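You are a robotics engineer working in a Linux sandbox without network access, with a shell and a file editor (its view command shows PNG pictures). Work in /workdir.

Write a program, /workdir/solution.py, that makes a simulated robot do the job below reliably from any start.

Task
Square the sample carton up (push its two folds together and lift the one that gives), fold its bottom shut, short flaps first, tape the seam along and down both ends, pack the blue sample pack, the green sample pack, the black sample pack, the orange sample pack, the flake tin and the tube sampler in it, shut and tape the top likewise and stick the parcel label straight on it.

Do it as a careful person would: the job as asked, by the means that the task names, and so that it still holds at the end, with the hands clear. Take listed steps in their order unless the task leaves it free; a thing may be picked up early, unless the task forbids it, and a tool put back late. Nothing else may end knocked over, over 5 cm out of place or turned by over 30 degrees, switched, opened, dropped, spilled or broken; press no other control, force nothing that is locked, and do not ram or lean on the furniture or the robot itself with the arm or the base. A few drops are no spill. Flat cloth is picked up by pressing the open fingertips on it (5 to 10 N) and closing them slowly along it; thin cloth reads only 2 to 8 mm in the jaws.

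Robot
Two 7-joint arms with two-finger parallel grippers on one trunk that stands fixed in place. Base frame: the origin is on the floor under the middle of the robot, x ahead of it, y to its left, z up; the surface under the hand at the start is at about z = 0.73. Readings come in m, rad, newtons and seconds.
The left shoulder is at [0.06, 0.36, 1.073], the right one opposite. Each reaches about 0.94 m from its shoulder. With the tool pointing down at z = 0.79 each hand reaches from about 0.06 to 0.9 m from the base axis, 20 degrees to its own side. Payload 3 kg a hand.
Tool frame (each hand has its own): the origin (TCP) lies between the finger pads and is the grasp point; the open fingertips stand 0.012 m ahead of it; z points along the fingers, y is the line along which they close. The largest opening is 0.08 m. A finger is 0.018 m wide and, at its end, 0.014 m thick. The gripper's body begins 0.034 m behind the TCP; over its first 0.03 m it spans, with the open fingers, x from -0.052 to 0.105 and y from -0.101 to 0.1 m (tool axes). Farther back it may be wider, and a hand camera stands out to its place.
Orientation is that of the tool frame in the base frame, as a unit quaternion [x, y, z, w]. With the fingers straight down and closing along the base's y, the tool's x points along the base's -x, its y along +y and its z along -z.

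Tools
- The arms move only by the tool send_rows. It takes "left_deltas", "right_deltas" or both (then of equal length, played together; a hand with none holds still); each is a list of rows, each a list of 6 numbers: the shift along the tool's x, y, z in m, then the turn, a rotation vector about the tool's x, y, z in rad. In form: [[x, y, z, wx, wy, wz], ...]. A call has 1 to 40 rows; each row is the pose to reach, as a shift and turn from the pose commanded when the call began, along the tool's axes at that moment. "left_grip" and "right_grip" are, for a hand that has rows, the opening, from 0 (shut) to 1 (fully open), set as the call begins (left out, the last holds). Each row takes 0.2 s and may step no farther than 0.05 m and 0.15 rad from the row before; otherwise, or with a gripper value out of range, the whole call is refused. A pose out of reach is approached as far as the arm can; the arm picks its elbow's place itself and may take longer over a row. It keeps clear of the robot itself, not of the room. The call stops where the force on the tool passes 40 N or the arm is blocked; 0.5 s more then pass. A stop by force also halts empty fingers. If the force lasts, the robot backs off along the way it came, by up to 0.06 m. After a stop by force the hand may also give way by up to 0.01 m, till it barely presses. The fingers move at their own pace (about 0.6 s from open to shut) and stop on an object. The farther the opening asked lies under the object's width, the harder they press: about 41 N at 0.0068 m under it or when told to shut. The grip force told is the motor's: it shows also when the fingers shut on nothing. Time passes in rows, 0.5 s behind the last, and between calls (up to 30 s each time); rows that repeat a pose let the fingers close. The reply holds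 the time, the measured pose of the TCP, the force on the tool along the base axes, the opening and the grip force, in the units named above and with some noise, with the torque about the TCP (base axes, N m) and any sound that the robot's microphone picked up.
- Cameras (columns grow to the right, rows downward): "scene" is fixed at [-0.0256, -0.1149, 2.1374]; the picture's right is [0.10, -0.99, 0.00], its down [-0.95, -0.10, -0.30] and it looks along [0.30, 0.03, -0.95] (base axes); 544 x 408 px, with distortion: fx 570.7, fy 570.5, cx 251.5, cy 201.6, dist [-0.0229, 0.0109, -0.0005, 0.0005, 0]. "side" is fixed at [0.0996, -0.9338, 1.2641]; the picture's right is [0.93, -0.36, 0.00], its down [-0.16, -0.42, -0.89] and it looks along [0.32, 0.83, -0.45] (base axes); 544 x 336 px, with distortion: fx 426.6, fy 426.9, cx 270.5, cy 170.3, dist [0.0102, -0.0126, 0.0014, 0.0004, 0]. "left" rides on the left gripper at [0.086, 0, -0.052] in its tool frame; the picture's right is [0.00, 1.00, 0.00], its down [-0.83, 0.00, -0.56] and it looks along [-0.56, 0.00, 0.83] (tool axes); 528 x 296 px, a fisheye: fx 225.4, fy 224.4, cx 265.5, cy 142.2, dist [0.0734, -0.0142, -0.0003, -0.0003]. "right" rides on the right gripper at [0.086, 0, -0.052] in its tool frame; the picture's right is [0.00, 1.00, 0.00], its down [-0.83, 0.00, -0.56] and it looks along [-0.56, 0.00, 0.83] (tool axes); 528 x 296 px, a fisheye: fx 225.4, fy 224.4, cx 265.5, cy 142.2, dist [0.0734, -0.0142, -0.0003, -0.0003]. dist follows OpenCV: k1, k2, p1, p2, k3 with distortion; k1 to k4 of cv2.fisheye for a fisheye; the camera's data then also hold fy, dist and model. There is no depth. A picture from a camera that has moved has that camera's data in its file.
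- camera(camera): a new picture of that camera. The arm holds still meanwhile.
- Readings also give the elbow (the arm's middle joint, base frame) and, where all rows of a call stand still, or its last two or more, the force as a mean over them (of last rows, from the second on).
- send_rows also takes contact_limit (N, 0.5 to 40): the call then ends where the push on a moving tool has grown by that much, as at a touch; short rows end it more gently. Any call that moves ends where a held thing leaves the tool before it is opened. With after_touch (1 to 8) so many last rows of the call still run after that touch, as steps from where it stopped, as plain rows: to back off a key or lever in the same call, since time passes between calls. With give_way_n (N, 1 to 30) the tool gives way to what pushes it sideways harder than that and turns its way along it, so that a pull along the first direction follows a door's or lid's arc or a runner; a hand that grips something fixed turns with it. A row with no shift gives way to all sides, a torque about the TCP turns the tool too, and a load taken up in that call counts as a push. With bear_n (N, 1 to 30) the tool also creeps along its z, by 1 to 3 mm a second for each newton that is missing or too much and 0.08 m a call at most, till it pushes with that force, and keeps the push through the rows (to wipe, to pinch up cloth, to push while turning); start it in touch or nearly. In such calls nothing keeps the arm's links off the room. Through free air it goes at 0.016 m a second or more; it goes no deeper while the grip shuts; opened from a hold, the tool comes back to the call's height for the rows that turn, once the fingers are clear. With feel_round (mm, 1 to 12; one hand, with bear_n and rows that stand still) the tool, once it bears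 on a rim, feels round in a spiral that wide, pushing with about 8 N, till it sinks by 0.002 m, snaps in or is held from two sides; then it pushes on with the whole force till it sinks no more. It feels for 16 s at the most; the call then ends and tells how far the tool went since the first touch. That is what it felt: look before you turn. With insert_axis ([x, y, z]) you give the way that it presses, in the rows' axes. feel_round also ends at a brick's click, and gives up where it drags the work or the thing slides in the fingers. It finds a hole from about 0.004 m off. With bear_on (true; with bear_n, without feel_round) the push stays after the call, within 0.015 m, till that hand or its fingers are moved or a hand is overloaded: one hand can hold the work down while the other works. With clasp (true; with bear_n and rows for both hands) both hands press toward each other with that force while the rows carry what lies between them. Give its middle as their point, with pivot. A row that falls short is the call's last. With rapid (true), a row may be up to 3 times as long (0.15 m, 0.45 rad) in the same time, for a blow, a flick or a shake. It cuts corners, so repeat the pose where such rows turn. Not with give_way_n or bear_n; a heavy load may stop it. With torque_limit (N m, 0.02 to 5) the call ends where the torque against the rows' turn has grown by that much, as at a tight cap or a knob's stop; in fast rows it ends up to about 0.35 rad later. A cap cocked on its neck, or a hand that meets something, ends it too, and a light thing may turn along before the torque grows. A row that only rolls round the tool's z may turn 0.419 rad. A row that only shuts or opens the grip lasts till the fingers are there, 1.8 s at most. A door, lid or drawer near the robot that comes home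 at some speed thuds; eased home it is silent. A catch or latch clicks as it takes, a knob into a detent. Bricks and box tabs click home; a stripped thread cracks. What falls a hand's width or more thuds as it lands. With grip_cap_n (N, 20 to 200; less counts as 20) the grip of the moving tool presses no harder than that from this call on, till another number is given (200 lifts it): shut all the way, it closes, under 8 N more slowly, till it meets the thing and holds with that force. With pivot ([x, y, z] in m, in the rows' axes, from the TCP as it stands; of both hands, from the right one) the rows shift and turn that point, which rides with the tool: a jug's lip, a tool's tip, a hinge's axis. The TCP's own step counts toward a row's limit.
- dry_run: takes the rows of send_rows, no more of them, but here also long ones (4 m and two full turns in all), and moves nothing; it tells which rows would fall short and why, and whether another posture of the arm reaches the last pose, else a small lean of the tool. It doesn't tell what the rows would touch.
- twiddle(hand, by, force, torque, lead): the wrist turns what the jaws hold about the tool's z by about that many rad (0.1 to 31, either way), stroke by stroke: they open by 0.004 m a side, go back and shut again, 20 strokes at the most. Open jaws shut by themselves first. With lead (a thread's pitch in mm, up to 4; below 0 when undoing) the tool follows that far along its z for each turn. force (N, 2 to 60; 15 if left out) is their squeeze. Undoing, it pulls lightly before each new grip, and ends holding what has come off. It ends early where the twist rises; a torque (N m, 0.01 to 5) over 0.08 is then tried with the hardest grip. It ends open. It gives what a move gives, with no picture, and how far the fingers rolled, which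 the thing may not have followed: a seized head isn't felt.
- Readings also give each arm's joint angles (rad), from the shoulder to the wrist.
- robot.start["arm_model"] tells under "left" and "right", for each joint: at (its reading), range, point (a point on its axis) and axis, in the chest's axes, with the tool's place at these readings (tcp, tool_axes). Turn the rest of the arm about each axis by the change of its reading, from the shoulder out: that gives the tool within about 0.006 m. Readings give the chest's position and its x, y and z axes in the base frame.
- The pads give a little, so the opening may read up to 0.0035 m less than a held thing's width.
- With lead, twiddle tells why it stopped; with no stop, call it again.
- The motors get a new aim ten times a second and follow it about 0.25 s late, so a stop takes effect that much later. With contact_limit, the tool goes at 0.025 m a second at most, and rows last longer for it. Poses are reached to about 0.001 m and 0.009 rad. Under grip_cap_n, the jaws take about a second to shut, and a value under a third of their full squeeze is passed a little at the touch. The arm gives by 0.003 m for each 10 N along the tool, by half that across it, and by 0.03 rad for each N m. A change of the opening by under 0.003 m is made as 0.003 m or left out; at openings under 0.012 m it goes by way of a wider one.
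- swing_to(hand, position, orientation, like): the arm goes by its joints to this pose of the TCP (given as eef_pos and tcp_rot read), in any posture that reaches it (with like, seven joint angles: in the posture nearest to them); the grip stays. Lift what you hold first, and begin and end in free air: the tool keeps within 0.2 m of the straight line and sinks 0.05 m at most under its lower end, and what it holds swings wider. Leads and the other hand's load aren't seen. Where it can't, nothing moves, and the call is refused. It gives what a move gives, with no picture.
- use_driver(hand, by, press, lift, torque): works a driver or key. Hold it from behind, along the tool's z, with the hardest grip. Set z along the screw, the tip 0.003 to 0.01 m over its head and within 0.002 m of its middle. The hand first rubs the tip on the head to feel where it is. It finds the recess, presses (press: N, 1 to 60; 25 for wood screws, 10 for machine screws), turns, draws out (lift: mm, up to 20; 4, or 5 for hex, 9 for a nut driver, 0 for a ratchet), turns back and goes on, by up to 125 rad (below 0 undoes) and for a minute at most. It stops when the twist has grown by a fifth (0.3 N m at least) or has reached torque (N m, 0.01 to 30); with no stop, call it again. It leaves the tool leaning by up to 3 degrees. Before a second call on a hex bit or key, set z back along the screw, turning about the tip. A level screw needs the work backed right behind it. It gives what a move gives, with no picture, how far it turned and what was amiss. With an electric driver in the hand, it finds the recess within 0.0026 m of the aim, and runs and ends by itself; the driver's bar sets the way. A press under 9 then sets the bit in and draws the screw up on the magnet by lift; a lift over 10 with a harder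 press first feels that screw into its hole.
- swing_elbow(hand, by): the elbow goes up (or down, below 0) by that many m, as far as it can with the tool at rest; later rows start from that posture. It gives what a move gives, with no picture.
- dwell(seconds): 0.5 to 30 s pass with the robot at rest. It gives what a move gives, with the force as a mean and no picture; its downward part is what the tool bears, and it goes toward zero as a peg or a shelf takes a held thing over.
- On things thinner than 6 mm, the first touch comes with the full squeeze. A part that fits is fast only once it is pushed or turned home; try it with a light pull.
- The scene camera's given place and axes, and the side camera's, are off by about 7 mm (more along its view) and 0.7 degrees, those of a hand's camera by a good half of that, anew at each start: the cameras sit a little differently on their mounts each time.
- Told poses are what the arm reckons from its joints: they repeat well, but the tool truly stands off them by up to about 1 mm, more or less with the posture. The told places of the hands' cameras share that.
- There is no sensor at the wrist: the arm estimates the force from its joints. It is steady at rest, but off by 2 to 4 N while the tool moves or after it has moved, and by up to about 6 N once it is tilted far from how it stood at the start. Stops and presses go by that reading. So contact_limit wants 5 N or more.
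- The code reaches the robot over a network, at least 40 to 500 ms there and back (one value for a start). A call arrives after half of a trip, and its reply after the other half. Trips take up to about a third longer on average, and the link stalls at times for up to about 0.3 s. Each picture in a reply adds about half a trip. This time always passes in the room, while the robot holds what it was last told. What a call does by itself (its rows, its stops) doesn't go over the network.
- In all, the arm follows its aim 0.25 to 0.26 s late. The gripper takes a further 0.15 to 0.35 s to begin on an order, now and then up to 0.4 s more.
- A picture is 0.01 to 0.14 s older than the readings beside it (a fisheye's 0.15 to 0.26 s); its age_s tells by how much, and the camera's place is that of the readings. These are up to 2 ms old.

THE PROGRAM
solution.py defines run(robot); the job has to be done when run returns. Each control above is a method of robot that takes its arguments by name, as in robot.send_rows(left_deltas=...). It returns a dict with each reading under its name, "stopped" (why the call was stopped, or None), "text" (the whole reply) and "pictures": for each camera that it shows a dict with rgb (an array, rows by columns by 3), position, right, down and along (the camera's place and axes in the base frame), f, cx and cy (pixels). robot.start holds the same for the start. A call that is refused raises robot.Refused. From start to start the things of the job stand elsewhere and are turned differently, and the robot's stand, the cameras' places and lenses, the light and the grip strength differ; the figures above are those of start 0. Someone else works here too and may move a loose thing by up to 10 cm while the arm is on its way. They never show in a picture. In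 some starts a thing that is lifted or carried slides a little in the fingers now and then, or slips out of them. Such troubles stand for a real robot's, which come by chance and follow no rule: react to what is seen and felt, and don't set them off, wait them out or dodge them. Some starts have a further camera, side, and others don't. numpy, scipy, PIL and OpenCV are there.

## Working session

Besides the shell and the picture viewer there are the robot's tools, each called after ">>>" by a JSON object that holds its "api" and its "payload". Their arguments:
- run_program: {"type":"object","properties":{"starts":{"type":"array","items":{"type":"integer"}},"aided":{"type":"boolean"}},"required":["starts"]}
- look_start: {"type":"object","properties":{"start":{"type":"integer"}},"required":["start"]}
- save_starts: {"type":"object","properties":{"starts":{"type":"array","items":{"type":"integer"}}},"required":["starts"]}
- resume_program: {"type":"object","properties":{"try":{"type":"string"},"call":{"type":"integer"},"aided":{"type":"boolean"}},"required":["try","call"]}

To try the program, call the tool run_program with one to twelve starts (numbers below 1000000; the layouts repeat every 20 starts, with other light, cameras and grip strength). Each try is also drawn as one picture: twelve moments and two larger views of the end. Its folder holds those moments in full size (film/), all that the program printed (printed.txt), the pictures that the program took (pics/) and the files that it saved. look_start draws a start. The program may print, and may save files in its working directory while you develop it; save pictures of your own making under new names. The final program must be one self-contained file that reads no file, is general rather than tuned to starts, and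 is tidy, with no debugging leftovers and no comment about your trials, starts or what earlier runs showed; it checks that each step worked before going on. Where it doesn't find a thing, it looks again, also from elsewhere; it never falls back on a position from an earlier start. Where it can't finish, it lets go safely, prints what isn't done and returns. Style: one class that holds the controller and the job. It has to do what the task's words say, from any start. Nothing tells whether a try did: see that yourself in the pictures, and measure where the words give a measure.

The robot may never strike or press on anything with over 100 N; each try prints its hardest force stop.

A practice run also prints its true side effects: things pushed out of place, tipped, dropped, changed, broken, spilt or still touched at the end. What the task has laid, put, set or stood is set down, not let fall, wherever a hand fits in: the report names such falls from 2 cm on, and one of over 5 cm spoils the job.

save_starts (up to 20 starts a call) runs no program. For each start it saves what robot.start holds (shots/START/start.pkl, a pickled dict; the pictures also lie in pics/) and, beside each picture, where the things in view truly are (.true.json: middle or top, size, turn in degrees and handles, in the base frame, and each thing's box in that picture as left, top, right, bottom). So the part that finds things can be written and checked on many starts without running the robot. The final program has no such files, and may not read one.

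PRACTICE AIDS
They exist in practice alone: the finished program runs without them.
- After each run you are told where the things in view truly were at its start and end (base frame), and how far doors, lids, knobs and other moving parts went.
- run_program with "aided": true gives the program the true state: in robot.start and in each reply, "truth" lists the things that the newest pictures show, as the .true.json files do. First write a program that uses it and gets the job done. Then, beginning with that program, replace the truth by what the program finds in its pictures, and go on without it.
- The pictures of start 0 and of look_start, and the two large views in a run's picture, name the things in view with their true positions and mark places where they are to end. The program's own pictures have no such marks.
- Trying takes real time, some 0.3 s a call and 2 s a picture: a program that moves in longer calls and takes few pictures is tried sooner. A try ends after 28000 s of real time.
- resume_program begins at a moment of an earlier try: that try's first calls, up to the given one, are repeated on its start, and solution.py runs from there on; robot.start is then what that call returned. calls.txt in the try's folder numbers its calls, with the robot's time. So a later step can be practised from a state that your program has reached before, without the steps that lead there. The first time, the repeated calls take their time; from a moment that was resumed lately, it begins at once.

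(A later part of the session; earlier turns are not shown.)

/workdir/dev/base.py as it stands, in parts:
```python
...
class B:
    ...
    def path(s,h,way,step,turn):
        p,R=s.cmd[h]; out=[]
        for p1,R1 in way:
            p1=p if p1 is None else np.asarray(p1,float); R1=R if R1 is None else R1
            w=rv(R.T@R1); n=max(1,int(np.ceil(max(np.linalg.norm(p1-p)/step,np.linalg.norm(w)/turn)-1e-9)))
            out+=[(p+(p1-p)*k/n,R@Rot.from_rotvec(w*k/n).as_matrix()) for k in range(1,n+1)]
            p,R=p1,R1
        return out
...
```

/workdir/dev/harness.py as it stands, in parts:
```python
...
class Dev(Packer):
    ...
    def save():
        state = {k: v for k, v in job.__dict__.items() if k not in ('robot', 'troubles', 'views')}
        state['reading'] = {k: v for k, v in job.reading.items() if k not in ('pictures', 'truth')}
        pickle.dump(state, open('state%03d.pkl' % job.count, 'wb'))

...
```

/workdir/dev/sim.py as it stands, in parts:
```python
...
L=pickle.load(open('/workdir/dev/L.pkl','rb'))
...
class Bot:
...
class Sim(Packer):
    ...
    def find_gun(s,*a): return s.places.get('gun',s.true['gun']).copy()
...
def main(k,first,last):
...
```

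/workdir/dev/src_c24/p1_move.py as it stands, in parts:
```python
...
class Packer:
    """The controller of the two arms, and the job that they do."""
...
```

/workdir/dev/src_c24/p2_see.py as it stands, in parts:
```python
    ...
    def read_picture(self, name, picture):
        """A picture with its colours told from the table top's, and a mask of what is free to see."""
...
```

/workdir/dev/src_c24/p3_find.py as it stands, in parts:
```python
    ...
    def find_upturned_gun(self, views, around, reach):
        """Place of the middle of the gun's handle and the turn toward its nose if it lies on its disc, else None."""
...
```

View /workdir/runs/091_start207/film.png

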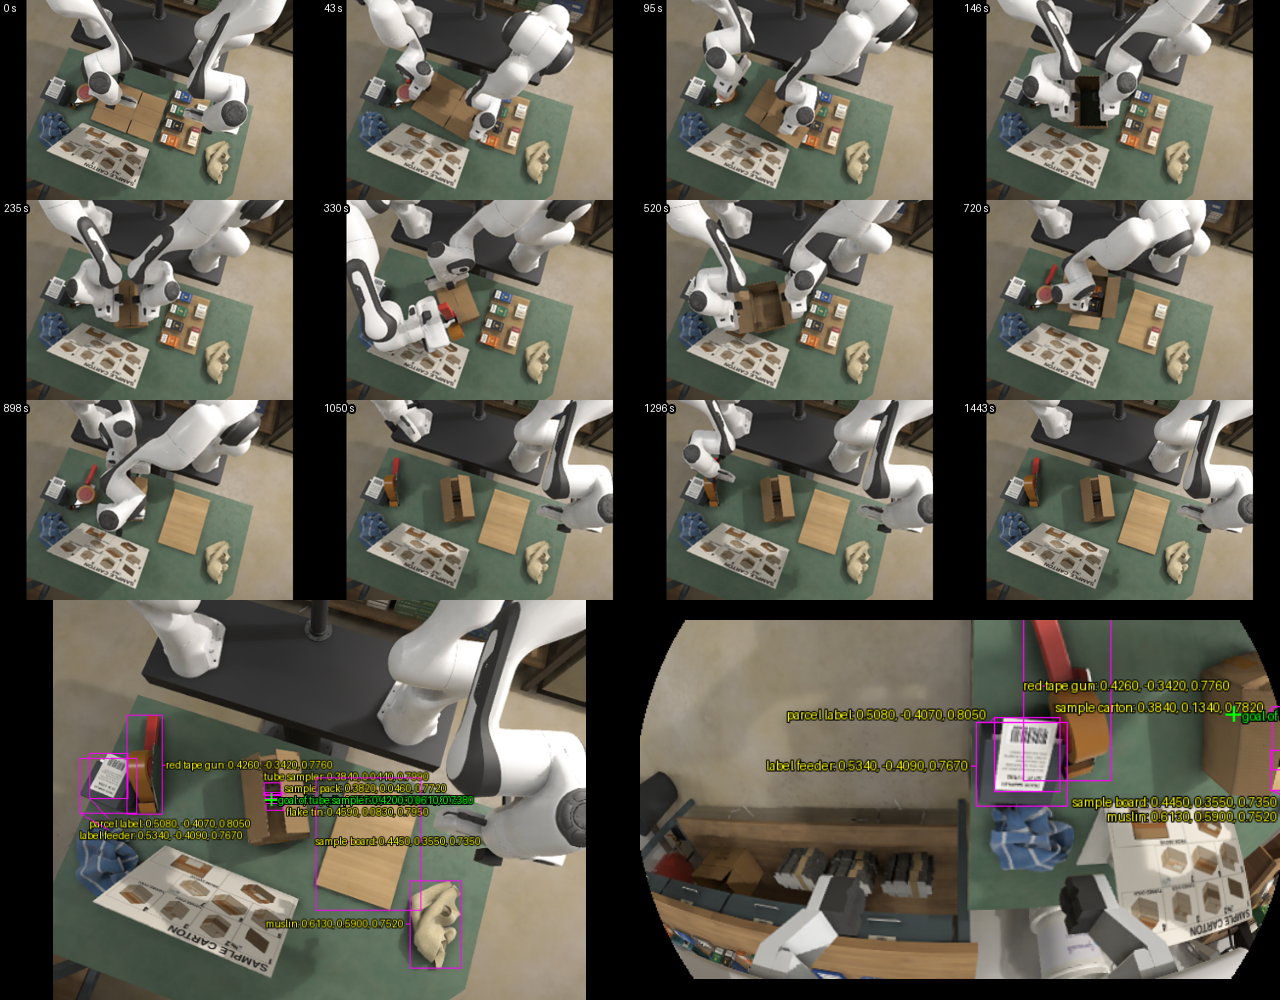

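View /workdir/runs/091_start213/film.png

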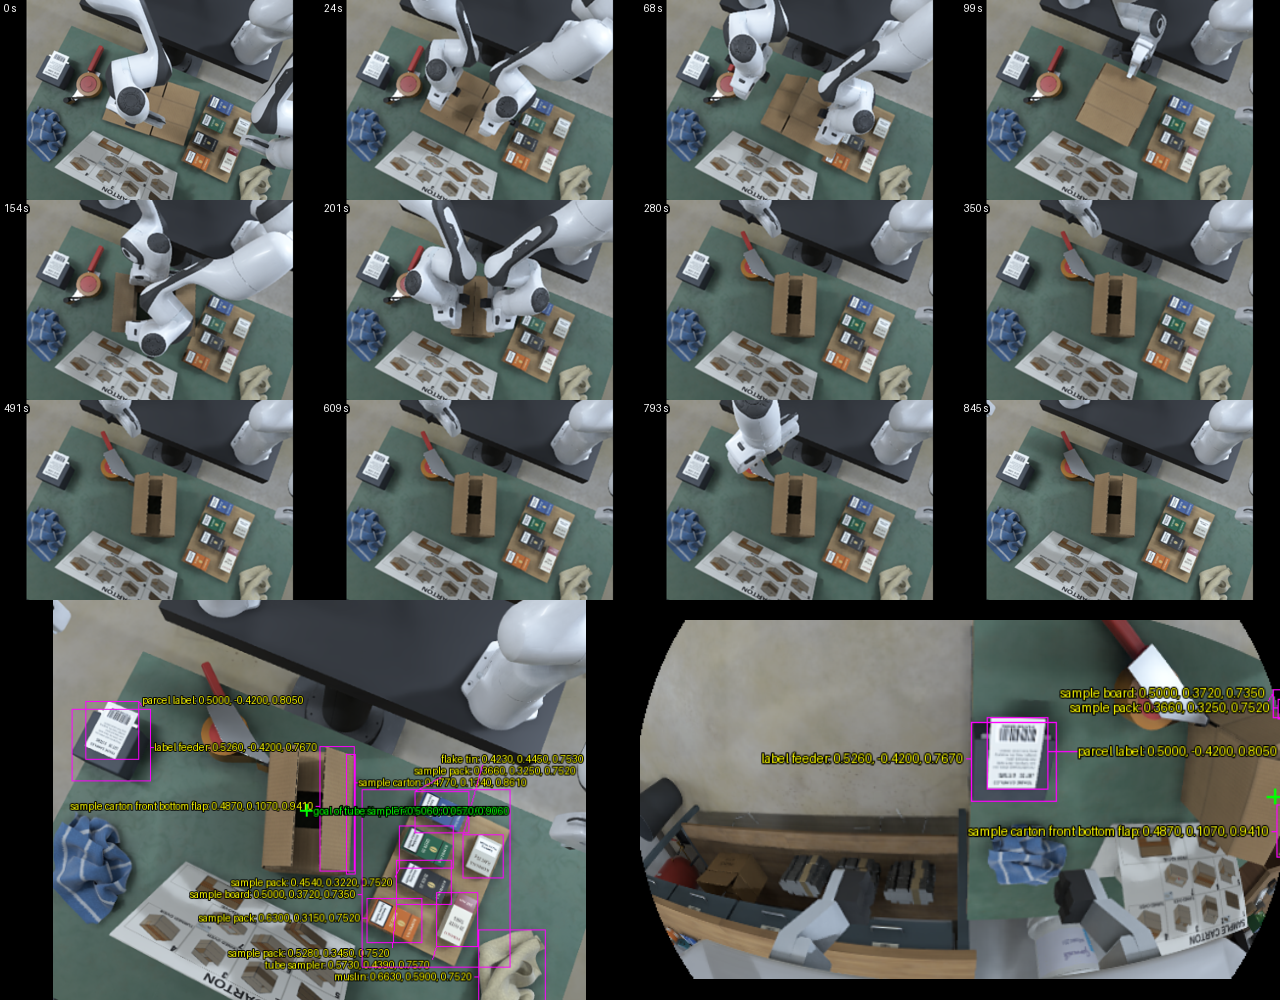

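```bash
cd /workdir; grep -n "def tumbling_plan" -A22 src/p0b_ways.py; grep -n "def gun_grip" -A8 src/*.py;  grep -n "def gun_nip" -A8 src/*.py; grep -n "def gun_taking" -A5 src/*.py; grep -n "def find_gun" -A62 src/p3_find.py; grep -n "    def rank" -A32 src/*.py | cut -d- -f3-; grep -n "    def approach" -A30 src/*.py | cut -d- -f3-; grep -n "    def begin" -A22 src/*.py | cut -d- -f3-; grep -n "    def mark_gun" -A10 src/*.py | cut -d- -f3-; grep -n "^GUN" src/*.py; ls runs/091_start213/pics | tr '\n' ' ' | tail -c 1500
```

```text
156:def tumbling_plan(handle, goal, hand, camera):
157-    """A hand stands the upturned gun on its nose by the end of its handle, swings it past upright and lays it down at the goal."""
158-    def arc(middle, yaw, side, *steps):
159-        forward = heading(yaw)
160-        nose = vec(*middle[:2], TABLE) + forward * 0.242
161-        return [(nose + spin(np.cross(Z, forward), angle) @ (Z * 0.021 - forward * 0.287) + Z * lift, lean(-forward, tilt, forward * side))
162-                for angle, tilt, lift in steps]
163-
164-    up = arc(handle, handle[2], camera, (0, 0, 0.08), (0, 0, 0), (25, 0, 0), (50, 0, 0), (70, 0, 0), (80, 0, 0.06))
165-    down = arc(gun_blocks(*goal)[0, 0], goal[2], -camera,
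166-               (80, 0, 0.06), (75, 40, 0.05), (75, 40, 0.008), (55, 40, 0.003), (35, 20, 0.005), (15, 0, 0.007), (0, 0, 0.008))
167-    return {hand: up[:2] + filled({hand: up[1:] + down}, 0.2, 0.6)[hand]}
168-
169-
170-def stroke(rim, along, points, seat=SEAT):
171-    """The right hand with the tape gun: the roller's place along the seam, its height over the rim, the gun's pitch."""
172-    way = []
173-    for ahead, height, pitch in points:
174-        gun = spin(np.cross(Z, along), pitch) @ np.column_stack([along, Z, np.cross(along, Z)])
175-        way.append((rim + along * ahead + Z * height + gun @ (seat[0] - ROLLER), gun @ seat[1]))
176-    return way
177-
178-
src/p0b_ways.py:139:def gun_grip(place, seat=SEAT):
src/p0b_ways.py-140-    """The hand on the tape gun that lies with its disc at x, y and some turn."""
src/p0b_ways.py-141-    turn = spin(Z, place[2])
src/p0b_ways.py-142-    return vec(*place[:2], GUN_LEVEL) + turn @ (seat[0] - DISC), turn @ seat[1]
src/p0b_ways.py-143-
src/p0b_ways.py-144-
src/p0b_ways.py-145-def gun_taking(place):
src/p0b_ways.py-146-    """The hand comes down behind the gun's roll and moves up to it, where it bears the gun's weight best."""
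src/p0b_ways.py-147-    return [shifted(gun_grip(place), Z * height - heading(place[2]) * back) for height, back in ((0.042, 0.009), (0, 0.009), (0, 0))]
src/p0b_ways.py:150:def gun_nip(place, pitch, height=0):
src/p0b_ways.py-151-    """The fingertips on just the top of the gun's handle, the hand leaning forward."""
src/p0b_ways.py-152-    forward = heading(place[2])
src/p0b_ways.py-153-    return at_tips(gun_grip(place)[0] - forward * 0.02 + Z * (0.007 + height), lean(forward, pitch, -forward))
src/p0b_ways.py-154-
src/p0b_ways.py-155-
src/p0b_ways.py-156-def tumbling_plan(handle, goal, hand, camera):
src/p0b_ways.py-157-    """A hand stands the upturned gun on its nose by the end of its handle, swings it past upright and lays it down at the goal."""
src/p0b_ways.py-158-    def arc(middle, yaw, side, *steps):
src/p0b_ways.py:145:def gun_taking(place):
src/p0b_ways.py-146-    """The hand comes down behind the gun's roll and moves up to it, where it bears the gun's weight best."""
src/p0b_ways.py-147-    return [shifted(gun_grip(place), Z * height - heading(place[2]) * back) for height, back in ((0.042, 0.009), (0, 0.009), (0, 0))]
src/p0b_ways.py-148-
src/p0b_ways.py-149-
src/p0b_ways.py-150-def gun_nip(place, pitch, height=0):
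97:    def find_gun(self, views, around, reach):
98-        """Place of the red disc on the tape gun's roll and the gun's turn, or None."""
99-        score, guess = self.search(views, self.red, GUN_LEVEL + 0.023, (0.055, 0.055), around, reach, (0,), rim=0.02)
100-        guess = self.seek(views, self.red, gun_blocks, guess, 0.005, range(-180, 180, 6), 0.005)
101-        place, share = self.fit(views, self.red, gun_blocks, guess, (0.01, 0.01, 5), (6, 4, 3, 2), 0.006)
102-        self.note('gun', place, score, share)
103-        return place if score > 0.4 and share > 0.4 else None
104-
105-    def find_upturned_gun(self, views, around, reach):
106-        """Place of the middle of the gun's handle and the turn toward its nose if it lies on its disc, else None."""
107-        guess = self.search(views, self.red, GUN_LEVEL + 0.005, HANDLE, around, reach, range(0, 180, 4))[1]
108-        place, share = self.fit(views, self.red, flat_blocks(TABLE + 0.008, HANDLE), guess, (0.008, 0.008, 4), (5, 3, 2), 0.005)
109-        ring = DISC + [heading(angle) * 0.043 for angle in range(0, 360, 15)]
110-        rolls = [vec(*place[:2], GUN_LEVEL + 0.02) + ring * (1, side, 1) @ spin(Z, -place[2] - turn)
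111-                 for side in (-1, 1) for turn in (0, 180)]
112-        tape = self.values_at(views, lambda view: view['hue'] @ (1, -1) > 0.7, np.array(rolls))[0].mean(1)
113-        self.note('upturned', place, share, tape)
114-        return place + Z * 180 * tape.argmax() if share > 0.3 and tape.argmax() < 2 and tape.max() > 0.2 else None
115-
116-    def find_label(self, views, around, reach, height=FEEDER, yaw=0):
117-        """Place of the label's middle and its turn, or None."""
118-        score, guess = self.search(views, self.white, TABLE + height, LABEL, around, reach, yaw + np.arange(-45, 46, 3))
119-        place, share = self.fit(views, self.white, flat_blocks(TABLE + height, (*LABEL, 0.0004)), guess,
120-                                (0.005, 0.005, 4), (4, 3, 2), 0.005)
121-        self.note('label', place, score, share)
122-        return place if score > 0.4 and share > 0.4 else None
123-
124-    def find_leaflet(self, views, around):
125-        guess = self.seek(views, self.white, leaflet_blocks, vec(*around[:2], 0), 0.15, range(-20, 21, 4), 0.0125)
126-        return self.fit(views, self.white, leaflet_blocks, guess, (0.02, 0.02, 5), (6, 4, 3), 0.015)[0]
127-
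128-    def note(self, *items):
129-        pass

        """The few variants whose plans leave most room; of those that leave enough, the first ones."""
        variants = list(variants)
        room = np.full(len(variants), -2.0)
        for first in range(0, len(variants), 32):
            if room.max() < enough:
                room[first:first + 32] = self.least_rooms([build(*variant) for variant in variants[first:first + 32]], **options)
        if room.max(initial=-2) < least:
            raise OutOfReach('it is out of reach')
        order = np.argsort(0.1 * np.linspace(0, 1, len(room)) - np.minimum(room, enough))[:4]
        self.note('rank', variants[order[0]], room[order])
        return [variants[index] for index in order if room[index] >= min(0.4, room[order[0]])]

    # ------------------------------------------------------------------ moving

    def move(self, plan, grip=None, step=0.045, turn=0.14, rest=0, **options):
        """Take one hand or both through their poses. Gives the report of the touch that ended it, if any."""
        rows = filled({hand: [self.aim[hand], *way, *way[-1:] * rest] for hand, way in plan.items()}, step, turn)
        grips = grip if isinstance(grip, dict) else dict.fromkeys(plan, grip)
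        options.update({hand + '_grip': float(width / 0.08) for hand, width in grips.items() if width is not None})
        while any(rows.values()):
            for hand, way in portion(rows, 0, 40).items():
                place, axes = self.aim[hand]
                options[hand + '_deltas'] = [np.r_[(p - place) @ axes, rotvec(axes.T @ a)].tolist() for p, a in way]
            reply = self.call('send_rows', **options)
            stopped, short = reply['stopped'] or '', re.search(r'out of reach.*?row (\d+)', reply['text'])
            done, missed = int(short[1]) if short else 40, 0
            for hand, way in portion(rows, 0, done).items():
                self.aim[hand] = self.pose(hand) if short or stopped or 'bear_n' in options else way[-1]
                missed = max(missed, np.linalg.norm(self.aim[hand][0] - way[-1][0]), 0.12 * np.linalg.norm(self.aim[hand][1] - way[-1][1]))
            if 'contact_limit' in options and 'the force on the tool' in stopped:
                return stopped
            self.held = {hand: thing for hand, thing in self.held.items() if f'({hand} hand): the held thing left' not in reply['text']}
src/p1_move.py:289:    def approach(self, plan, grip=None, others=()):
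        """Bring the hands through free air to where a plan begins, or one of the others if that spares a swing. Gives that plan."""
        for hand in set(HANDS) - {*plan, *self.held}:
            self.park(hand)
        for spare, choice in product((0.1, 0.35) if set(plan) & set(self.held) else (0.1,), (plan, *others)):
            if set(choice) == set(plan) and self.glide(choice, grip, spare):
                return choice
        for hand in list(plan)[1:]:
            self.park(hand)
        self.swing(plan)
        self.move(portion(plan, 0, 1), grip)
        return plan

    def begin(self, build, variants, grip=None, **options):
        """Bring the hands to the start of one of the best variants of a plan. Gives that plan."""
        best, *others = (build(*variant) for variant in self.rank(build, variants, **options))
        return self.approach(best, grip, others)

src/p1_move.py:302:    def begin(self, build, variants, grip=None, **options):
        """Bring the hands to the start of one of the best variants of a plan. Gives that plan."""
        best, *others = (build(*variant) for variant in self.rank(build, variants, **options))
        return self.approach(best, grip, others)

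src/p4_job.py:37:    def mark_gun(self):
        gun = self.places['gun']
        roll = [level_block(*gun[:2], gun[2] + turn, TABLE, (0.102, 0.06, 0.055)) for turn in (0, 60, 120)]
        body = level_block(*(gun - spin(Z, gun[2]) @ (0.04, 0.026, 0))[:2], gun[2], TABLE, (0.3, 0.04, 0.045))
        self.things['gun'] = np.array([*roll, body])

    def rate_places(self, stages, places, bar=-3, laden=False):
        """The room that the stages leave at each place. Places that come under the bar are not followed up."""
        plans, room, kept = [stages(place) for place in places], np.ones(len(places)), np.arange(len(places))
        while kept.size and (options := [next(plans[index], None) for index in kept])[0]:
            room[kept] = np.minimum(room[kept], self.least_rooms(sum(options, []), laden=laden).reshape(len(kept), -1).max(1))
src/p0_head.py:31:GUN_LEVEL, HANDLE = 0.759, (0.1265, 0.0217, 0.026)
src/p0_head.py:35:GUN_SHIFTS = 0.01 * np.array(sorted(product(range(7), range(-2, 11), [0]), key=np.linalg.norm))
src/p0b_ways.py:195:GUN_AWAY = [(-0.15, -0.05, 48), (-0.155, 0.1, 55)]
right.json 480_right.png 482_right.json 482_right.png 484_right.json 484_right.png 486_right.json 486_right.png 489_left.json 489_left.png 490_right.json 490_right.png 494_right.json 494_right.png 496_right.json 496_right.png 498_right.json 498_right.png 500_right.json 500_right.png 502_right.json 502_right.png 504_right.json 504_right.png 506_right.json 506_right.png 508_right.json 508_right.png 513_right.json 513_right.png 515_right.json 515_right.png 517_right.json 517_right.png 519_right.json 519_right.png 521_right.json 521_right.png 523_right.json 523_right.png 526_right.json 526_right.png 528_right.json 528_right.png 530_right.json 530_right.png 532_right.json 532_right.png 534_right.json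 534_right.png 536_right.json 536_right.png 538_right.json 538_right.png 540_right.json 540_right.png 542_right.json 542_right.png 544_right.json 544_right.png 548_left.json 548_left.png 549_right.json 549_right.png 555_right.json 555_right.png 557_right.json 557_right.png 559_right.json 559_right.png 561_right.json 561_right.png 563_right.json 563_right.png 565_right.json 565_right.png 567_right.json 567_right.png 569_right.json 569_right.png 571_right.json 571_right.png 573_right.json 573_right.png 575_right.json 575_right.png 577_right.json 577_right.png 579_right.json 579_right.png 581_right.json 581_right.png 583_right.json 583_right.png 585_right.json 585_right.png 588_right.json 588_right.png 590_right.json 590_right.png 592_right.json 592_right.png 594_right.json 594_right.png 
```

```bash
cd /workdir; cat dev/sim.py | head -120; sed -n 1,200p src/p1_move.py | grep -n "def " ; cat runs/091_start213/pics/$(ls runs/091_start213/pics | tail -2 | head -1); sed -n 1,60p src/p2_see.py
```

```text
# offline kinematic stand-in: python3 dev/sim.py [-v] [-s a-b] layout...   (layouts >= 100 are random)
import sys,pickle,os,time
os.environ['OMP_NUM_THREADS']=os.environ['OPENBLAS_NUM_THREADS']='1'
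exec(compile(''.join(open('/workdir/src/'+f).read() for f in sorted(os.listdir('/workdir/src')) if f.endswith('.py')),'src','exec'))
np.set_printoptions(precision=3,suppress=True,linewidth=220)
NAMES=['g0','g1','g2']+['h%d'%i for i in range(len(HAND_BALLS)-3)]+['a%d'%i for i in range(len(ARM_BALLS))]+['upper','elbow']
L=pickle.load(open('/workdir/dev/L.pkl','rb'))
def layout(k):
    if k<100: return L[k%20]['carton'].copy(),{n:v.copy() for n,v in L[k%20]['places'].items()}
    r=np.random.default_rng(k); u=r.uniform
    x,y=u(0.38,0.65),u(-0.05,0.12); b=vec(x+u(-0.01,0.01),y+u(0.245,0.265),u(-4,4))
    grip=vec(max(x+u(-0.09,0.02),0.305),y+u(-0.39,-0.355),0); gy=u(-10,10); disc=grip+spin(Z,gy)@(DISC-(0.044,0,0))
    c=vec(x+u(-0.02,0.04),y,-90+u(-13,15),2)
    if k%10==4: c=vec(x+0.08,y-0.12,-180+u(-5,5),2)
    return c,dict(board=b,gun=vec(*disc[:2],gy),label=vec(x+u(0,0.05),min(y+u(-0.535,-0.505),grip[1]-0.13),u(-7,5)),leaflet=vec(b[0]+u(0.21,0.245),y+u(-0.05,0.11),u(-10,12)))
class Refused(Exception): pass
class Bot:
    Refused=Refused
    def __init__(s,k): s.start=pickle.load(open(f'/workdir/shots/{k%20}/start.pkl','rb'))
class Sim(Packer):
    verbose=False
    def setup(s,k):
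        s.true_carton,s.true=layout(k); s.q={h:s.joints(h) for h in HANDS}; s.cmd={h:s.pose(h) for h in HANDS}; s.worst={}; s.events=[]; s.secs=0
        b=s.true['board']; R=spin(Z,wrap(b[2],180))
        s.true_goods={n[0]:np.r_[(vec(*b[:2],0)+R@(dx,dy,0))[:2],yaw+wrap(b[2],180),TABLE+BOARD[2]] for n,(dx,dy,yaw) in zip(GOODS,((-0.131,-0.052,90),(-0.043,-0.052,90),(0.045,-0.052,90),(0.133,-0.052,90),(-0.08,0.07,0),(0.07,0.07,0)))}
    def where(s):
        f,n=sys._getframe(1),[]
        while f and f.f_code.co_name not in('attempt','main'):
            if f.f_code.co_name not in('move','shift','<listcomp>','call','check','where','note','rank','<lambda>','<dictcomp>','set'): n.append(f.f_code.co_name)
            f=f.f_back
        return '<'.join(n[:3])
    def note(s,*it):
        if it[0]=='rank' and s.where().split('<')[0]!='best' and it[2][0]<0.25: s.events.append('rank %.2f %s'%(it[2][0],s.where()))
        if it[0]=='pitch': s.events.append('pitch %.0f %.0f'%it[1:])
        if it[0]=='places': s.events.append('%s %s %.2f'%('place' if it[3]>0.35 else 'LOW place',it[2],it[3])) if it[3]<0.63 else 0
        if it[0]=='TROUBLE': s.events.append('TROUBLE %s'%it[2])
        if s.verbose: print('    ',*it)
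    def check(s):
        b={h:s.balls(h,s.q[h][None])[0] for h in HANDS}
        g=np.linalg.norm(b['left'][:,None]-b['right'][None],axis=2)-s.radii('right')-s.radii('left')[:,None]; i,j=np.unravel_index(g.argmin(),g.shape)
        found=[('arms',g.min(),NAMES[i]+'-'+NAMES[j])]
        for h in HANDS:
            lo,hi=s.arms[h]['range'].T; sl=np.minimum(s.q[h]-lo,hi-s.q[h]); sl[[0,1,2,4,5,6]]=1; found.append(('joint',sl.min()/10,h[0]+str(sl.argmin()+1)))
            things=s.things
            for n,bl in things.items():
                s.things={n:bl}; g=s.clearance(b[h])-s.radii(h); s.things=things
                if n=='table' or (n=='gun' and h=='right' and 'gun' in s.where()): g=g[6:]*0+1 if n=='gun' else np.r_[1,1,1,g[3:]]
                found.append(('thing',g.min(),h[0]+NAMES[g.argmin()]+'-'+n))
        found.append(('thing',(np.linalg.norm((b['right'][:3]-SHOULDERS['right'])[:,:2],axis=1)-SHOULDER_GIRTH-s.radii('right')[:3]).min(),'own shoulder'))
        for kind,v,t in found:
            if v<s.worst.get(kind,(9,))[0]: s.worst[kind]=(v,t,s.where())
    def set(s,h,q):
        s.q[h]=q; at,R,_,_=s.forward(h,q[None])
        s.reading.update({h+'_joint angles':q,h+'_eef_pos':at[0],h+'_tcp_rot':Rotation.from_matrix(R[0]).as_quat()})
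    def ik(s,h,p,a,q):
        lo,hi=s.arms[h]['range'].T
        for _ in range(25):
            at,R,pts,lines=s.forward(h,q[None]); e=np.r_[p-at[0],0.3*rotvec(a@R[0].T)]
            if np.linalg.norm(e)<2e-4: break
            J=np.c_[np.cross(lines[0],at[0]-pts[0]),0.3*lines[0]].T
            for _ in range(2):
                d=J.T@np.linalg.solve(J@J.T+1e-4*np.eye(6),e); J[:,(q+d<lo)|(q+d>hi)]*=1e-3
            q=np.clip(q+d*min(1,0.3/abs(d).max()),lo,hi)
        return q,np.linalg.norm(e)
    def call(s,control,**a):
        text,stopped='',None
        if control in('send_rows','dry_run'):
            hands=[h for h in HANDS if h+'_deltas' in a]; base=dict(s.cmd); q=dict(s.q)
            for i in range(len(a[hands[0]+'_deltas'])):
                for h in hands:
                    d=np.array(a[h+'_deltas'][i]); goal=(base[h][0]+base[h][1]@d[:3],base[h][1]@Rotation.from_rotvec(d[3:]).as_matrix())
                    q[h],e=s.ik(h,*goal,q[h])
                    if control=='send_rows': s.set(h,q[h]); s.cmd[h]=goal
                    if e>0.003:
                        text='out of reach, fall short row %d'%(i+1)
                        if control=='send_rows': s.cmd[h]=s.pose(h); s.events.append('short %s %.3f %s'%(h,e,s.where()))
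                if control=='send_rows':
                    s.secs+=0.2
                    if i%2==0 or i==len(a[hands[0]+'_deltas'])-1: s.check()
                if text: break
            if control=='dry_run': return dict(text=text)
            for h in hands:
                if h+'_grip' in a:
                    w=a[h+'_grip']*0.08; s.reading[h+'_opening']=w or (0.022 if 'gun' in s.where() else 0.003); s.reading[h+'_grip_force']=float(os.environ.get('G',22)) if not w else 5
            if 'contact_limit' in a and 'feel_roller' in s.where():
                stopped='the force on the tool changed'; h='right'; s.set(h,s.ik(h,s.cmd[h][0]+Z*0.022,s.cmd[h][1],s.q[h])[0]); s.cmd[h]=s.pose(h)
            if 'contact_limit' in a and 'feel_far_end' in s.where():
                stopped='the force on the tool changed'; h='right'; s.set(h,s.ik(h,s.cmd[h][0]+s.carton_axes()[1]*0.0265,s.cmd[h][1],s.q[h])[0]); s.cmd[h]=s.pose(h)
            s.sounds+='snap' if os.environ.get('NORIP') and 'roll_on_wall' in s.where() and s.pose('right')[0]@heading(s.carton[2])<s.carton[:3]*(1,1,0)@heading(s.carton[2]) else 'rip snap'
        elif control=='swing_to':
            h=a['hand']; s.set(h,s.ik(h,vec(*a['position']),Rotation.from_quat(a['orientation']).as_matrix(),vec(*a['like']))[0]); s.cmd[h]=s.pose(h); s.check(); s.events.append(('HELD ' if h in s.held else '')+'swing '+h[0]); s.secs+=3
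        elif control=='swing_elbow':
            h=a['hand']; p,R=s.pose(h); s.set(h,s.solve(h,p[None],R[None],s.q[h][None],True)[0][0]); s.check()
        if s.verbose: print('  ',control,s.where(),*[s.pose(h)[0] for h in HANDS],text)
        return dict(text=text,stopped=stopped)
    slides=0
    def work(s,works,*a,**k):
        if k.get('goal') is not None: s.slides+=1; s.events.append('place-slide')
        Packer.work(s,works,*a,**k)
    def picture(s,hand): return dict(name=hand)
    def find_flat_carton(s,*a): return s.true_carton
    def fit(s,views,measure,shape,start,*a,**k): return start.copy(),1
    def seek(s,views,measure,shape,start,*a,**k): return start.copy()
    def find_board(s,*a): return s.true['board']
    def find_leaflet(s,*a): return s.true['leaflet']
    def find_gun(s,*a): return s.places.get('gun',s.true['gun']).copy()
    def find_label(s,views,around,reach,height=FEEDER,yaw=0):
        return s.carton[:3].copy() if height!=FEEDER else None if reach<0.05 else s.true['label']
    def find_goods(s,views,item,*a): return s.true_goods[item[0]].copy()
    def values_at(s,views,measure,points): return np.zeros(points.shape[:-1]),None
    def sees_tape(s): return 'turn_over' not in s.where()
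    def back_off(s):
        if 'attempt' in sys._getframe(1).f_code.co_name and sys._getframe(1).f_locals['step']!=s.back_off: raise SystemExit
        Packer.back_off(s)
    def see_droop(s): pass
def main(k,first,last):
    s=Sim(Bot(k)); s.setup(k); out=[]; t0=time.process_time()
    for i,step in enumerate(s.steps()):
        if i>last: break
        s.worst,s.events=({},[]); s.verbose=VERBOSE and i>=first
8:    def __init__(self, robot):
30:    def pose(self, hand):
33:    def force(self, hand):
36:    def opening(self, hand):
39:    def joints(self, hand):
42:    def call(self, control, **arguments):
50:    def forward(self, hand, postures):
62:    def solve(self, hand, places, axes, postures, lift):
84:    def freedom(self, hand, postures):
91:    def balls(self, hand, postures):
99:    def radii(self, hand, laden=False):
102:    def clearance(self, points):
106:    def rate(self, hand, ways, seeds, laden):
123:    def rate_plans(self, plans, starts=None, alone=False, laden=False):
140:    def least_rooms(self, plans, **options):
154:    def rank(self, build, variants, enough=0.8, least=-0.5, **options):
169:    def move(self, plan, grip=None, step=0.045, turn=0.14, rest=0, **options):
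195:    def shift(self, hand, by, **options):
198:    def squeeze(self, hand, width):
{"position": [0.2301, -0.1156, 1.1273], "right": [0.5039, 0.8638, 0.0083], "down": [0.7112, -0.4203, 0.5635], "along": [0.4902, -0.278, -0.8261], "f": 225.4, "cx": 265.5, "cy": 142.2, "fy": 224.4, "dist": [0.0734, -0.0142, -0.0003, -0.0003], "model": "fisheye", "age_s": 0.209}    # ------------------------------------------------------------------ seeing

    def read_picture(self, name, picture):
        """A picture with its colours told from the table top's, and a mask of what is free to see."""
        rgb = cv2.GaussianBlur(picture['rgb'].astype(np.float32), (0, 0), 0.6)
        log = np.log(rgb + 8)
        hue = np.dstack([log[..., 0] - log[..., 1], log[..., 2] - log[..., 1]])
        rows, columns = np.indices(hue.shape[:2])
        free = np.ones(hue.shape[:2], bool)
        if name in HANDS:
            aside, below = np.abs(columns - picture['cx']), rows - picture['cy']
            fingers = (below > 0.26 * picture['f']) & (aside > (self.opening(name) - 0.01) * 4.8 * picture['f'])
            if self.reading[name + '_grip_force'] > 1.5 and self.opening(name) > 0.04:
                fingers |= (below > -0.2 * picture['f']) & (aside < 0.42 * picture['f'])
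            free = ~fingers & (np.hypot(aside, below) < 1.12 * picture['f'])
        green = free & (np.abs(hue - (-0.16, -0.11)) < (0.11, 0.13)).all(2) & (rgb[..., 1] > 45)
        if green.mean() > 0.06 or name not in self.table_hue:
            self.table_hue[name] = np.median(hue[green], 0) if green.any() else vec(-0.16, -0.11)
        level = np.median(rgb[..., 1][green]) if green.any() else 110
        return dict(picture, name=name, free=free, hue=(hue - self.table_hue[name]).astype(np.float32),
                    light=log[..., 1] - np.float32(np.log(level + 8)), brightest=np.log(263 / (level + 8)))

    def camera_pose(self, view, mount=None):
        """A camera's place and axes, put right by what is known of how it sits on its mount."""
        mount = self.mount.get(view['name'], np.zeros(6)) if mount is None else mount
        axes = np.column_stack([view['right'], view['down'], view['along']])
        return view['position'] + axes @ mount[:3], axes @ Rotation.from_rotvec(mount[3:]).as_matrix()

    def project(self, view, points, mount=None):
        eye, axes = self.camera_pose(view, mount)
        x, y, z = np.moveaxis((points - eye) @ axes, -1, 0)
        k = view['dist']
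        if view.get('model') == 'fisheye':
            radius = np.hypot(x, y) + 1e-12
            angle = np.minimum(np.arctan2(radius, z), 1.5)
            scale = angle * np.polyval([*k[3::-1], 1], angle ** 2) / radius
        else:
            z = np.maximum(z, 0.01)
            scale = np.polyval([k[1], k[0], 1], (x * x + y * y) / z ** 2) / z
        return np.stack([view['cx'] + view['f'] * x * scale, view['cy'] + view['fy'] * y * scale], -1)

    @staticmethod
    def sample(image, pixels):
        flat = pixels.reshape(-1, pixels.shape[-2], 2).astype(np.float32)
        values = cv2.remap(image.astype(np.float32), flat, None, cv2.INTER_LINEAR)
        return values.reshape(pixels.shape[:-1] + image.shape[2:])

    def values_at(self, views, measure, points):
        """A measure of the pictures at points in the room, and whether any picture shows them."""
        total = seen = 0
        for view in views:
            pixels = self.project(view, points)
            free = self.sample(view['free'], pixels) > 0.99
            total, seen = total + free * self.sample(measure(view), pixels), seen + free
        return total / np.maximum(seen, 1), seen > 0

    @staticmethod
    def hued(view, hue, spread):
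        return np.exp(-((view['hue'] - np.float32(hue)) ** 2).sum(2) / (2 * spread ** 2))
```

```bash
cd /workdir; cat > dev/t24.py <<'E'
import sys,json,glob
sys.argv=sys.argv[:1]
src=open('/workdir/dev/sim.py').read().split('def main(')[0]
exec(src)
from PIL import Image
def load(s,run,n,h='right'):
    p=json.load(open(f'/workdir/runs/{run}/pics/{n:03d}_{h}.json')); p={k:(np.array(v) if isinstance(v,list) else v) for k,v in p.items()}
    p['rgb']=np.array(Image.open(f'/workdir/runs/{run}/pics/{n:03d}_{h}.png').convert('RGB'))
    return s.read_picture(h,p)
E
cat > dev/t24a.py <<'E'
exec(open('/workdir/dev/t24.py').read())
for run,k,ns in (('091_start213',13,range(555,600)),('091_start207',7,range(660,730))):
    s=Packer(Bot(k)); s.reading['right_opening']=0.048; s.note=lambda *a: print('   ',*a)
    have=[n for n in ns if os.path.exists(f'/workdir/runs/{run}/pics/{n:03d}_right.json')]
    print(run,have)
    for n in have[-6:]:
        v=load(s,run,n); print(n,v['position'],v['along'])
        g=L[k]['places']['gun']
        print(' gun',s.find_gun([v],g,0.35),' up',s.find_upturned_gun([v],g,0.35))
E
python3 dev/t24a.py; sed -n 100,152p src/p1_move.py; sed -n 25,40p src/p0_head.py; grep -n "def gun_blocks" -A8 src/*.py; grep -n "def lean(" -A8 src/*.py; grep -n "def off_gun" -A6 src/*.py;  python3 -c "
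from PIL import Image
a=[Image.open(f'/workdir/runs/{r}').convert('RGB') for r in ('091_start213/pics/594_right.png','091_start213/pics/555_right.png','091_start207/pics/727_right.png','091_start207/pics/701_right.png')]
o=Image.new('RGB',(1056,592))
for i,x in enumerate(a): o.paste(x,(i%2*528,i//2*296))
o.save('/workdir/v/out.png')"
```

```text
091_start213 [555, 557, 559, 561, 563, 565, 567, 569, 571, 573, 575, 577, 579, 581, 583, 585, 588, 590, 592, 594]
583 [ 0.363 -0.242  0.937] [ 0.56   0.013 -0.829]
    gun [   0.416   -0.2   -120.   ] 0.29798161922059546 0
    upturned [ 0.428 -0.214 48.954] 0.2835820895522388 [0. 0. 0. 0.]
 gun None  up None
585 [ 0.231 -0.115  1.127] [ 0.49  -0.286 -0.824]
    gun [   0.289   -0.284 -163.914] 0.3644560117718255 0.14130434782608695
    upturned [ 0.298 -0.262 58.005] 0.3188405797101449 [0.042 0.    0.    0.   ]
 gun None  up None
588 [ 0.363 -0.242  0.936] [ 0.559  0.014 -0.829]
    gun [   0.416   -0.205 -120.   ] 0.29745703596151124 0
    upturned [ 0.429 -0.212 48.41 ] 0.2857142857142857 [0. 0. 0. 0.]
 gun None  up None
590 [ 0.23  -0.115  1.128] [ 0.492 -0.28  -0.824]
    gun [   0.291   -0.284 -163.182] 0.3655309612937581 0.16304347826086957
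    upturned [ 0.289 -0.283 50.725] 0.391304347826087 [0.167 0.    0.    0.   ]
 gun None  up None
592 [ 0.364 -0.243  0.938] [ 0.556  0.011 -0.831]
    gun [   0.416   -0.205 -120.   ] 0.3010162610314442 0
    upturned [ 0.431 -0.21  48.667] 0.2857142857142857 [0. 0. 0. 0.]
 gun None  up None
594 [ 0.23  -0.116  1.127] [ 0.49  -0.278 -0.826]
    gun [   0.262   -0.266 -172.456] 0.3743522998533751 0.13043478260869565
    upturned [ 0.289 -0.284 50.402] 0.4411764705882353 [0.167 0.    0.    0.   ]
 gun None  up None
091_start207 [661, 665, 667, 672, 674, 676, 678, 680, 682, 685, 687, 689, 691, 696, 701, 703, 705, 707, 709, 711, 713, 715, 717, 719, 721, 723, 725, 727]
717 [ 0.332 -0.26   0.939] [ 0.555 -0.008 -0.832]
    gun [   0.35    -0.351 -180.426] 0.5376134249188232 0.17567567567567569
    upturned [ 0.496 -0.328 14.013] 0.15254237288135594 [0.    0.125 0.    0.152]
 gun None  up None
719 [ 0.199 -0.133  1.129] [ 0.489 -0.283 -0.825]
    gun [   0.303   -0.354 -180.002] 0.5686916615246406 0.2222222222222222
    upturned [ 0.329 -0.374 17.698] 0.7714285714285715 [0.651 0.    0.376 0.   ]
 gun None  up [ 0.329 -0.374 17.698]
721 [ 0.332 -0.259  0.938] [ 0.559 -0.004 -0.829]
    gun [   0.349   -0.351 -180.508] 0.5374399843390959 0.2077922077922078
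    upturned [ 0.493 -0.329 14.779] 0.15254237288135594 [0.    0.182 0.    0.091]
 gun None  up None
723 [ 0.2   -0.133  1.128] [ 0.486 -0.285 -0.826]
    gun [   0.308   -0.365 -175.932] 0.5719916661814309 0.23333333333333334
    upturned [ 0.334 -0.353 16.406] 0.21052631578947367 [0.667 0.    0.271 0.   ]
 gun None  up None
725 [ 0.332 -0.258  0.938] [ 0.563 -0.006 -0.826]
    gun [   0.35    -0.352 -180.403] 0.5370676665672635 0.18181818181818182
    upturned [ 0.496 -0.329  8.293] 0.18518518518518517 [0.    0.083 0.    0.238]
 gun None  up None
727 [ 0.199 -0.135  1.128] [ 0.49  -0.278 -0.826]
    gun [   0.306   -0.359 -178.181] 0.5679417430859193 0.2222222222222222
    upturned [ 0.34  -0.371 19.751] 0.7681159420289855 [0.742 0.    0.376 0.   ]
 gun None  up [ 0.34  -0.371 19.751]
        return LADEN if hand == 'right' and (laden or self.held.get(hand) == 'gun') else BARE

    def clearance(self, points):
        """How far each point is from the nearest of the things that stand around."""
        return distances(points, np.concatenate(list(self.things.values())))

    def rate(self, hand, ways, seeds, laden):
        """For each pose of each way of a hand, begun from the best of the seeds: the room left, the posture and the balls."""
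        postures, rooms, tracks = [np.tile(seeds, (len(ways), 1))], [], []
        for poses in zip(*ways):
            places, axes = (np.repeat(part, len(seeds), 0) for part in zip(*poses))
            posture, reached = self.solve(hand, places, axes, postures[-1], seeds is SEEDS and not tracks)
            postures.append(posture)
            tracks.append(self.balls(hand, posture))
            gaps = np.minimum(self.clearance(tracks[-1]), np.linalg.norm(tracks[-1] - SHOULDERS[OTHER[hand]], axis=2) - SHOULDER_GIRTH)
            gaps[:, :3] = np.minimum(gaps[:, :3], np.linalg.norm((tracks[-1][:, :3] - SHOULDERS[hand])[..., :2], axis=2) - SHOULDER_GIRTH)
            gap = (gaps - self.radii(hand, laden)).min(1)
            rooms.append(np.minimum.reduce([np.where(reached, self.freedom(hand, posture), -2), gap / 0.03 + 0.3,
                                            (tracks[-1][:, -1, 2] - 1.05) / 0.1]))
        effort = np.abs(postures[1] - self.joints(hand)).sum(1)
        best = (np.min(rooms, 0) - 0.01 * effort).reshape(len(ways), -1).argmax(1) + np.arange(len(ways)) * len(seeds)
        return [np.array(each)[:, best] for each in (rooms, postures[1:], tracks)]

    def rate_plans(self, plans, starts=None, alone=False, laden=False):
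        """The room that each pose of each plan leaves to joints' ends, things and the other arm, and the postures.

        A plan is a way for one hand or both. It begins near the postures given by starts(hand), or else in the best ones.
        """
        rooms, postures = [], {}
        tracks = {hand: self.balls(hand, self.joints(hand)[None])[None] for hand in HANDS}
        for hand in plans[0]:
            seeds = starts(hand)[None] if starts else SEEDS
            room, postures[hand], tracks[hand] = self.rate(hand, [plan[hand] for plan in plans], seeds, laden)
            rooms.append(room)
        if not alone or len(postures) == 2:
            reach = self.radii('right', laden) + BARE[:, None]
            rooms.append([(np.linalg.norm(left[:, :, None] - right[:, None], axis=3) - reach).min((1, 2)) / 0.03 + 0.3
                          for left, right in zip(*np.broadcast_arrays(tracks['left'], tracks['right']))])
        return np.min(rooms, 0), postures

    def least_rooms(self, plans, **options):
        """The least room that each plan leaves: none with a pose that was not reached before.

        An idle hand is taken to go aside, unless it holds something.
        """
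        room = np.zeros(len(plans))
        for hands in {frozenset(plan) for plan in plans}:
            alike = [index for index, plan in enumerate(plans) if set(plan) == hands]
            room[alike] = self.rate_plans([plans[index] for index in alike], alone=hands >= set(self.held), **options)[0].min(0)
        for (hand, barred), (index, plan) in product(self.barred, enumerate(plans)):
            if any(mismatch(pose, barred) < 0.025 for pose in plan.get(hand, ())):
                room[index] = min(room[index], -0.3)
        return room
FEEDER = 0.075
LABEL = (0.114, 0.076)
PACK = (0.103, 0.056, 0.023)

# The tape gun as it lies, from the middle of its handle (x forward, y toward its roll), and that point's height.
DISC, ROLLER, GRIP = np.array([[0.1305, 0.026, 0], [0.234, -0.033, 0], [0.062, 0, -0.002]])
GUN_LEVEL, HANDLE = 0.759, (0.1265, 0.0217, 0.026)
SEAT = (GRIP, np.diag([-1.0, 1, -1]))

# Ways to shift the gun a little, the least first, where the hand does not fit over its handle.
GUN_SHIFTS = 0.01 * np.array(sorted(product(range(7), range(-2, 11), [0]), key=np.linalg.norm))

# Ways to shift one of the goods, the least first, where the fingers do not fit in beside it.
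GOODS_SHIFTS = 0.006 * np.array(sorted(product(range(-8, 9), range(-8, 9), [0]), key=np.linalg.norm))

# Ways to shift the standing carton as it is turned round, the least first.
src/p0_head.py:243:def gun_blocks(x, y, yaw):
src/p0_head.py-244-    """The red parts of the tape gun as it lies: its handle, and the disc at x, y on its roll."""
src/p0_head.py-245-    handle = vec(x, y, 0) - spin(Z, yaw) @ (DISC - (0.007, 0, 0))
src/p0_head.py-246-    return np.array([level_block(*handle[:2], yaw, GUN_LEVEL - 0.013, HANDLE)]
src/p0_head.py-247-                    + [level_block(x, y, turn, GUN_LEVEL + 0.021, (0.07, 0.0139, 0.002)) for turn in np.arange(8) * 22.5])
src/p0_head.py-248-
src/p0_head.py-249-
src/p0_head.py-250-def leaflet_blocks(x, y, yaw, depth=0.002):
src/p0_head.py-251-    """The leaflet, which leans back from its foot at x, y, and so much of the room behind it."""
src/p0_head.py:129:def lean(toward, degrees, camera):
src/p0_head.py-130-    """A tool that points down, its wrist leaning to one side, its camera on the given side."""
src/p0_head.py-131-    angle = np.radians(degrees)
src/p0_head.py-132-    return frame(-Z * np.cos(angle) - toward * np.sin(angle), camera)
src/p0_head.py-133-
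src/p0_head.py-134-
src/p0_head.py-135-def at_tips(point, axes):
src/p0_head.py-136-    return point - axes[:, 2] * TIP, axes
src/p0_head.py-137-
src/p4_job.py:72:    def off_gun(self, place):
src/p4_job.py-73-        """How far the carton at a place stays from where the hand comes down on the gun."""
src/p4_job.py-74-        return placed(FOOTPRINT, place)[:, 1].min() - max(self.places['gun'][1], self.places['gun stand'][1]) - 0.09
src/p4_job.py-75-
src/p4_job.py-76-    def off_goods(self, place):
src/p4_job.py-77-        """How far its spread flaps stay from where the hand comes down on the goods."""
src/p4_job.py-78-        return self.places['board'][1] - 0.165 - placed(WINGS, place)[:, 1].max()
```

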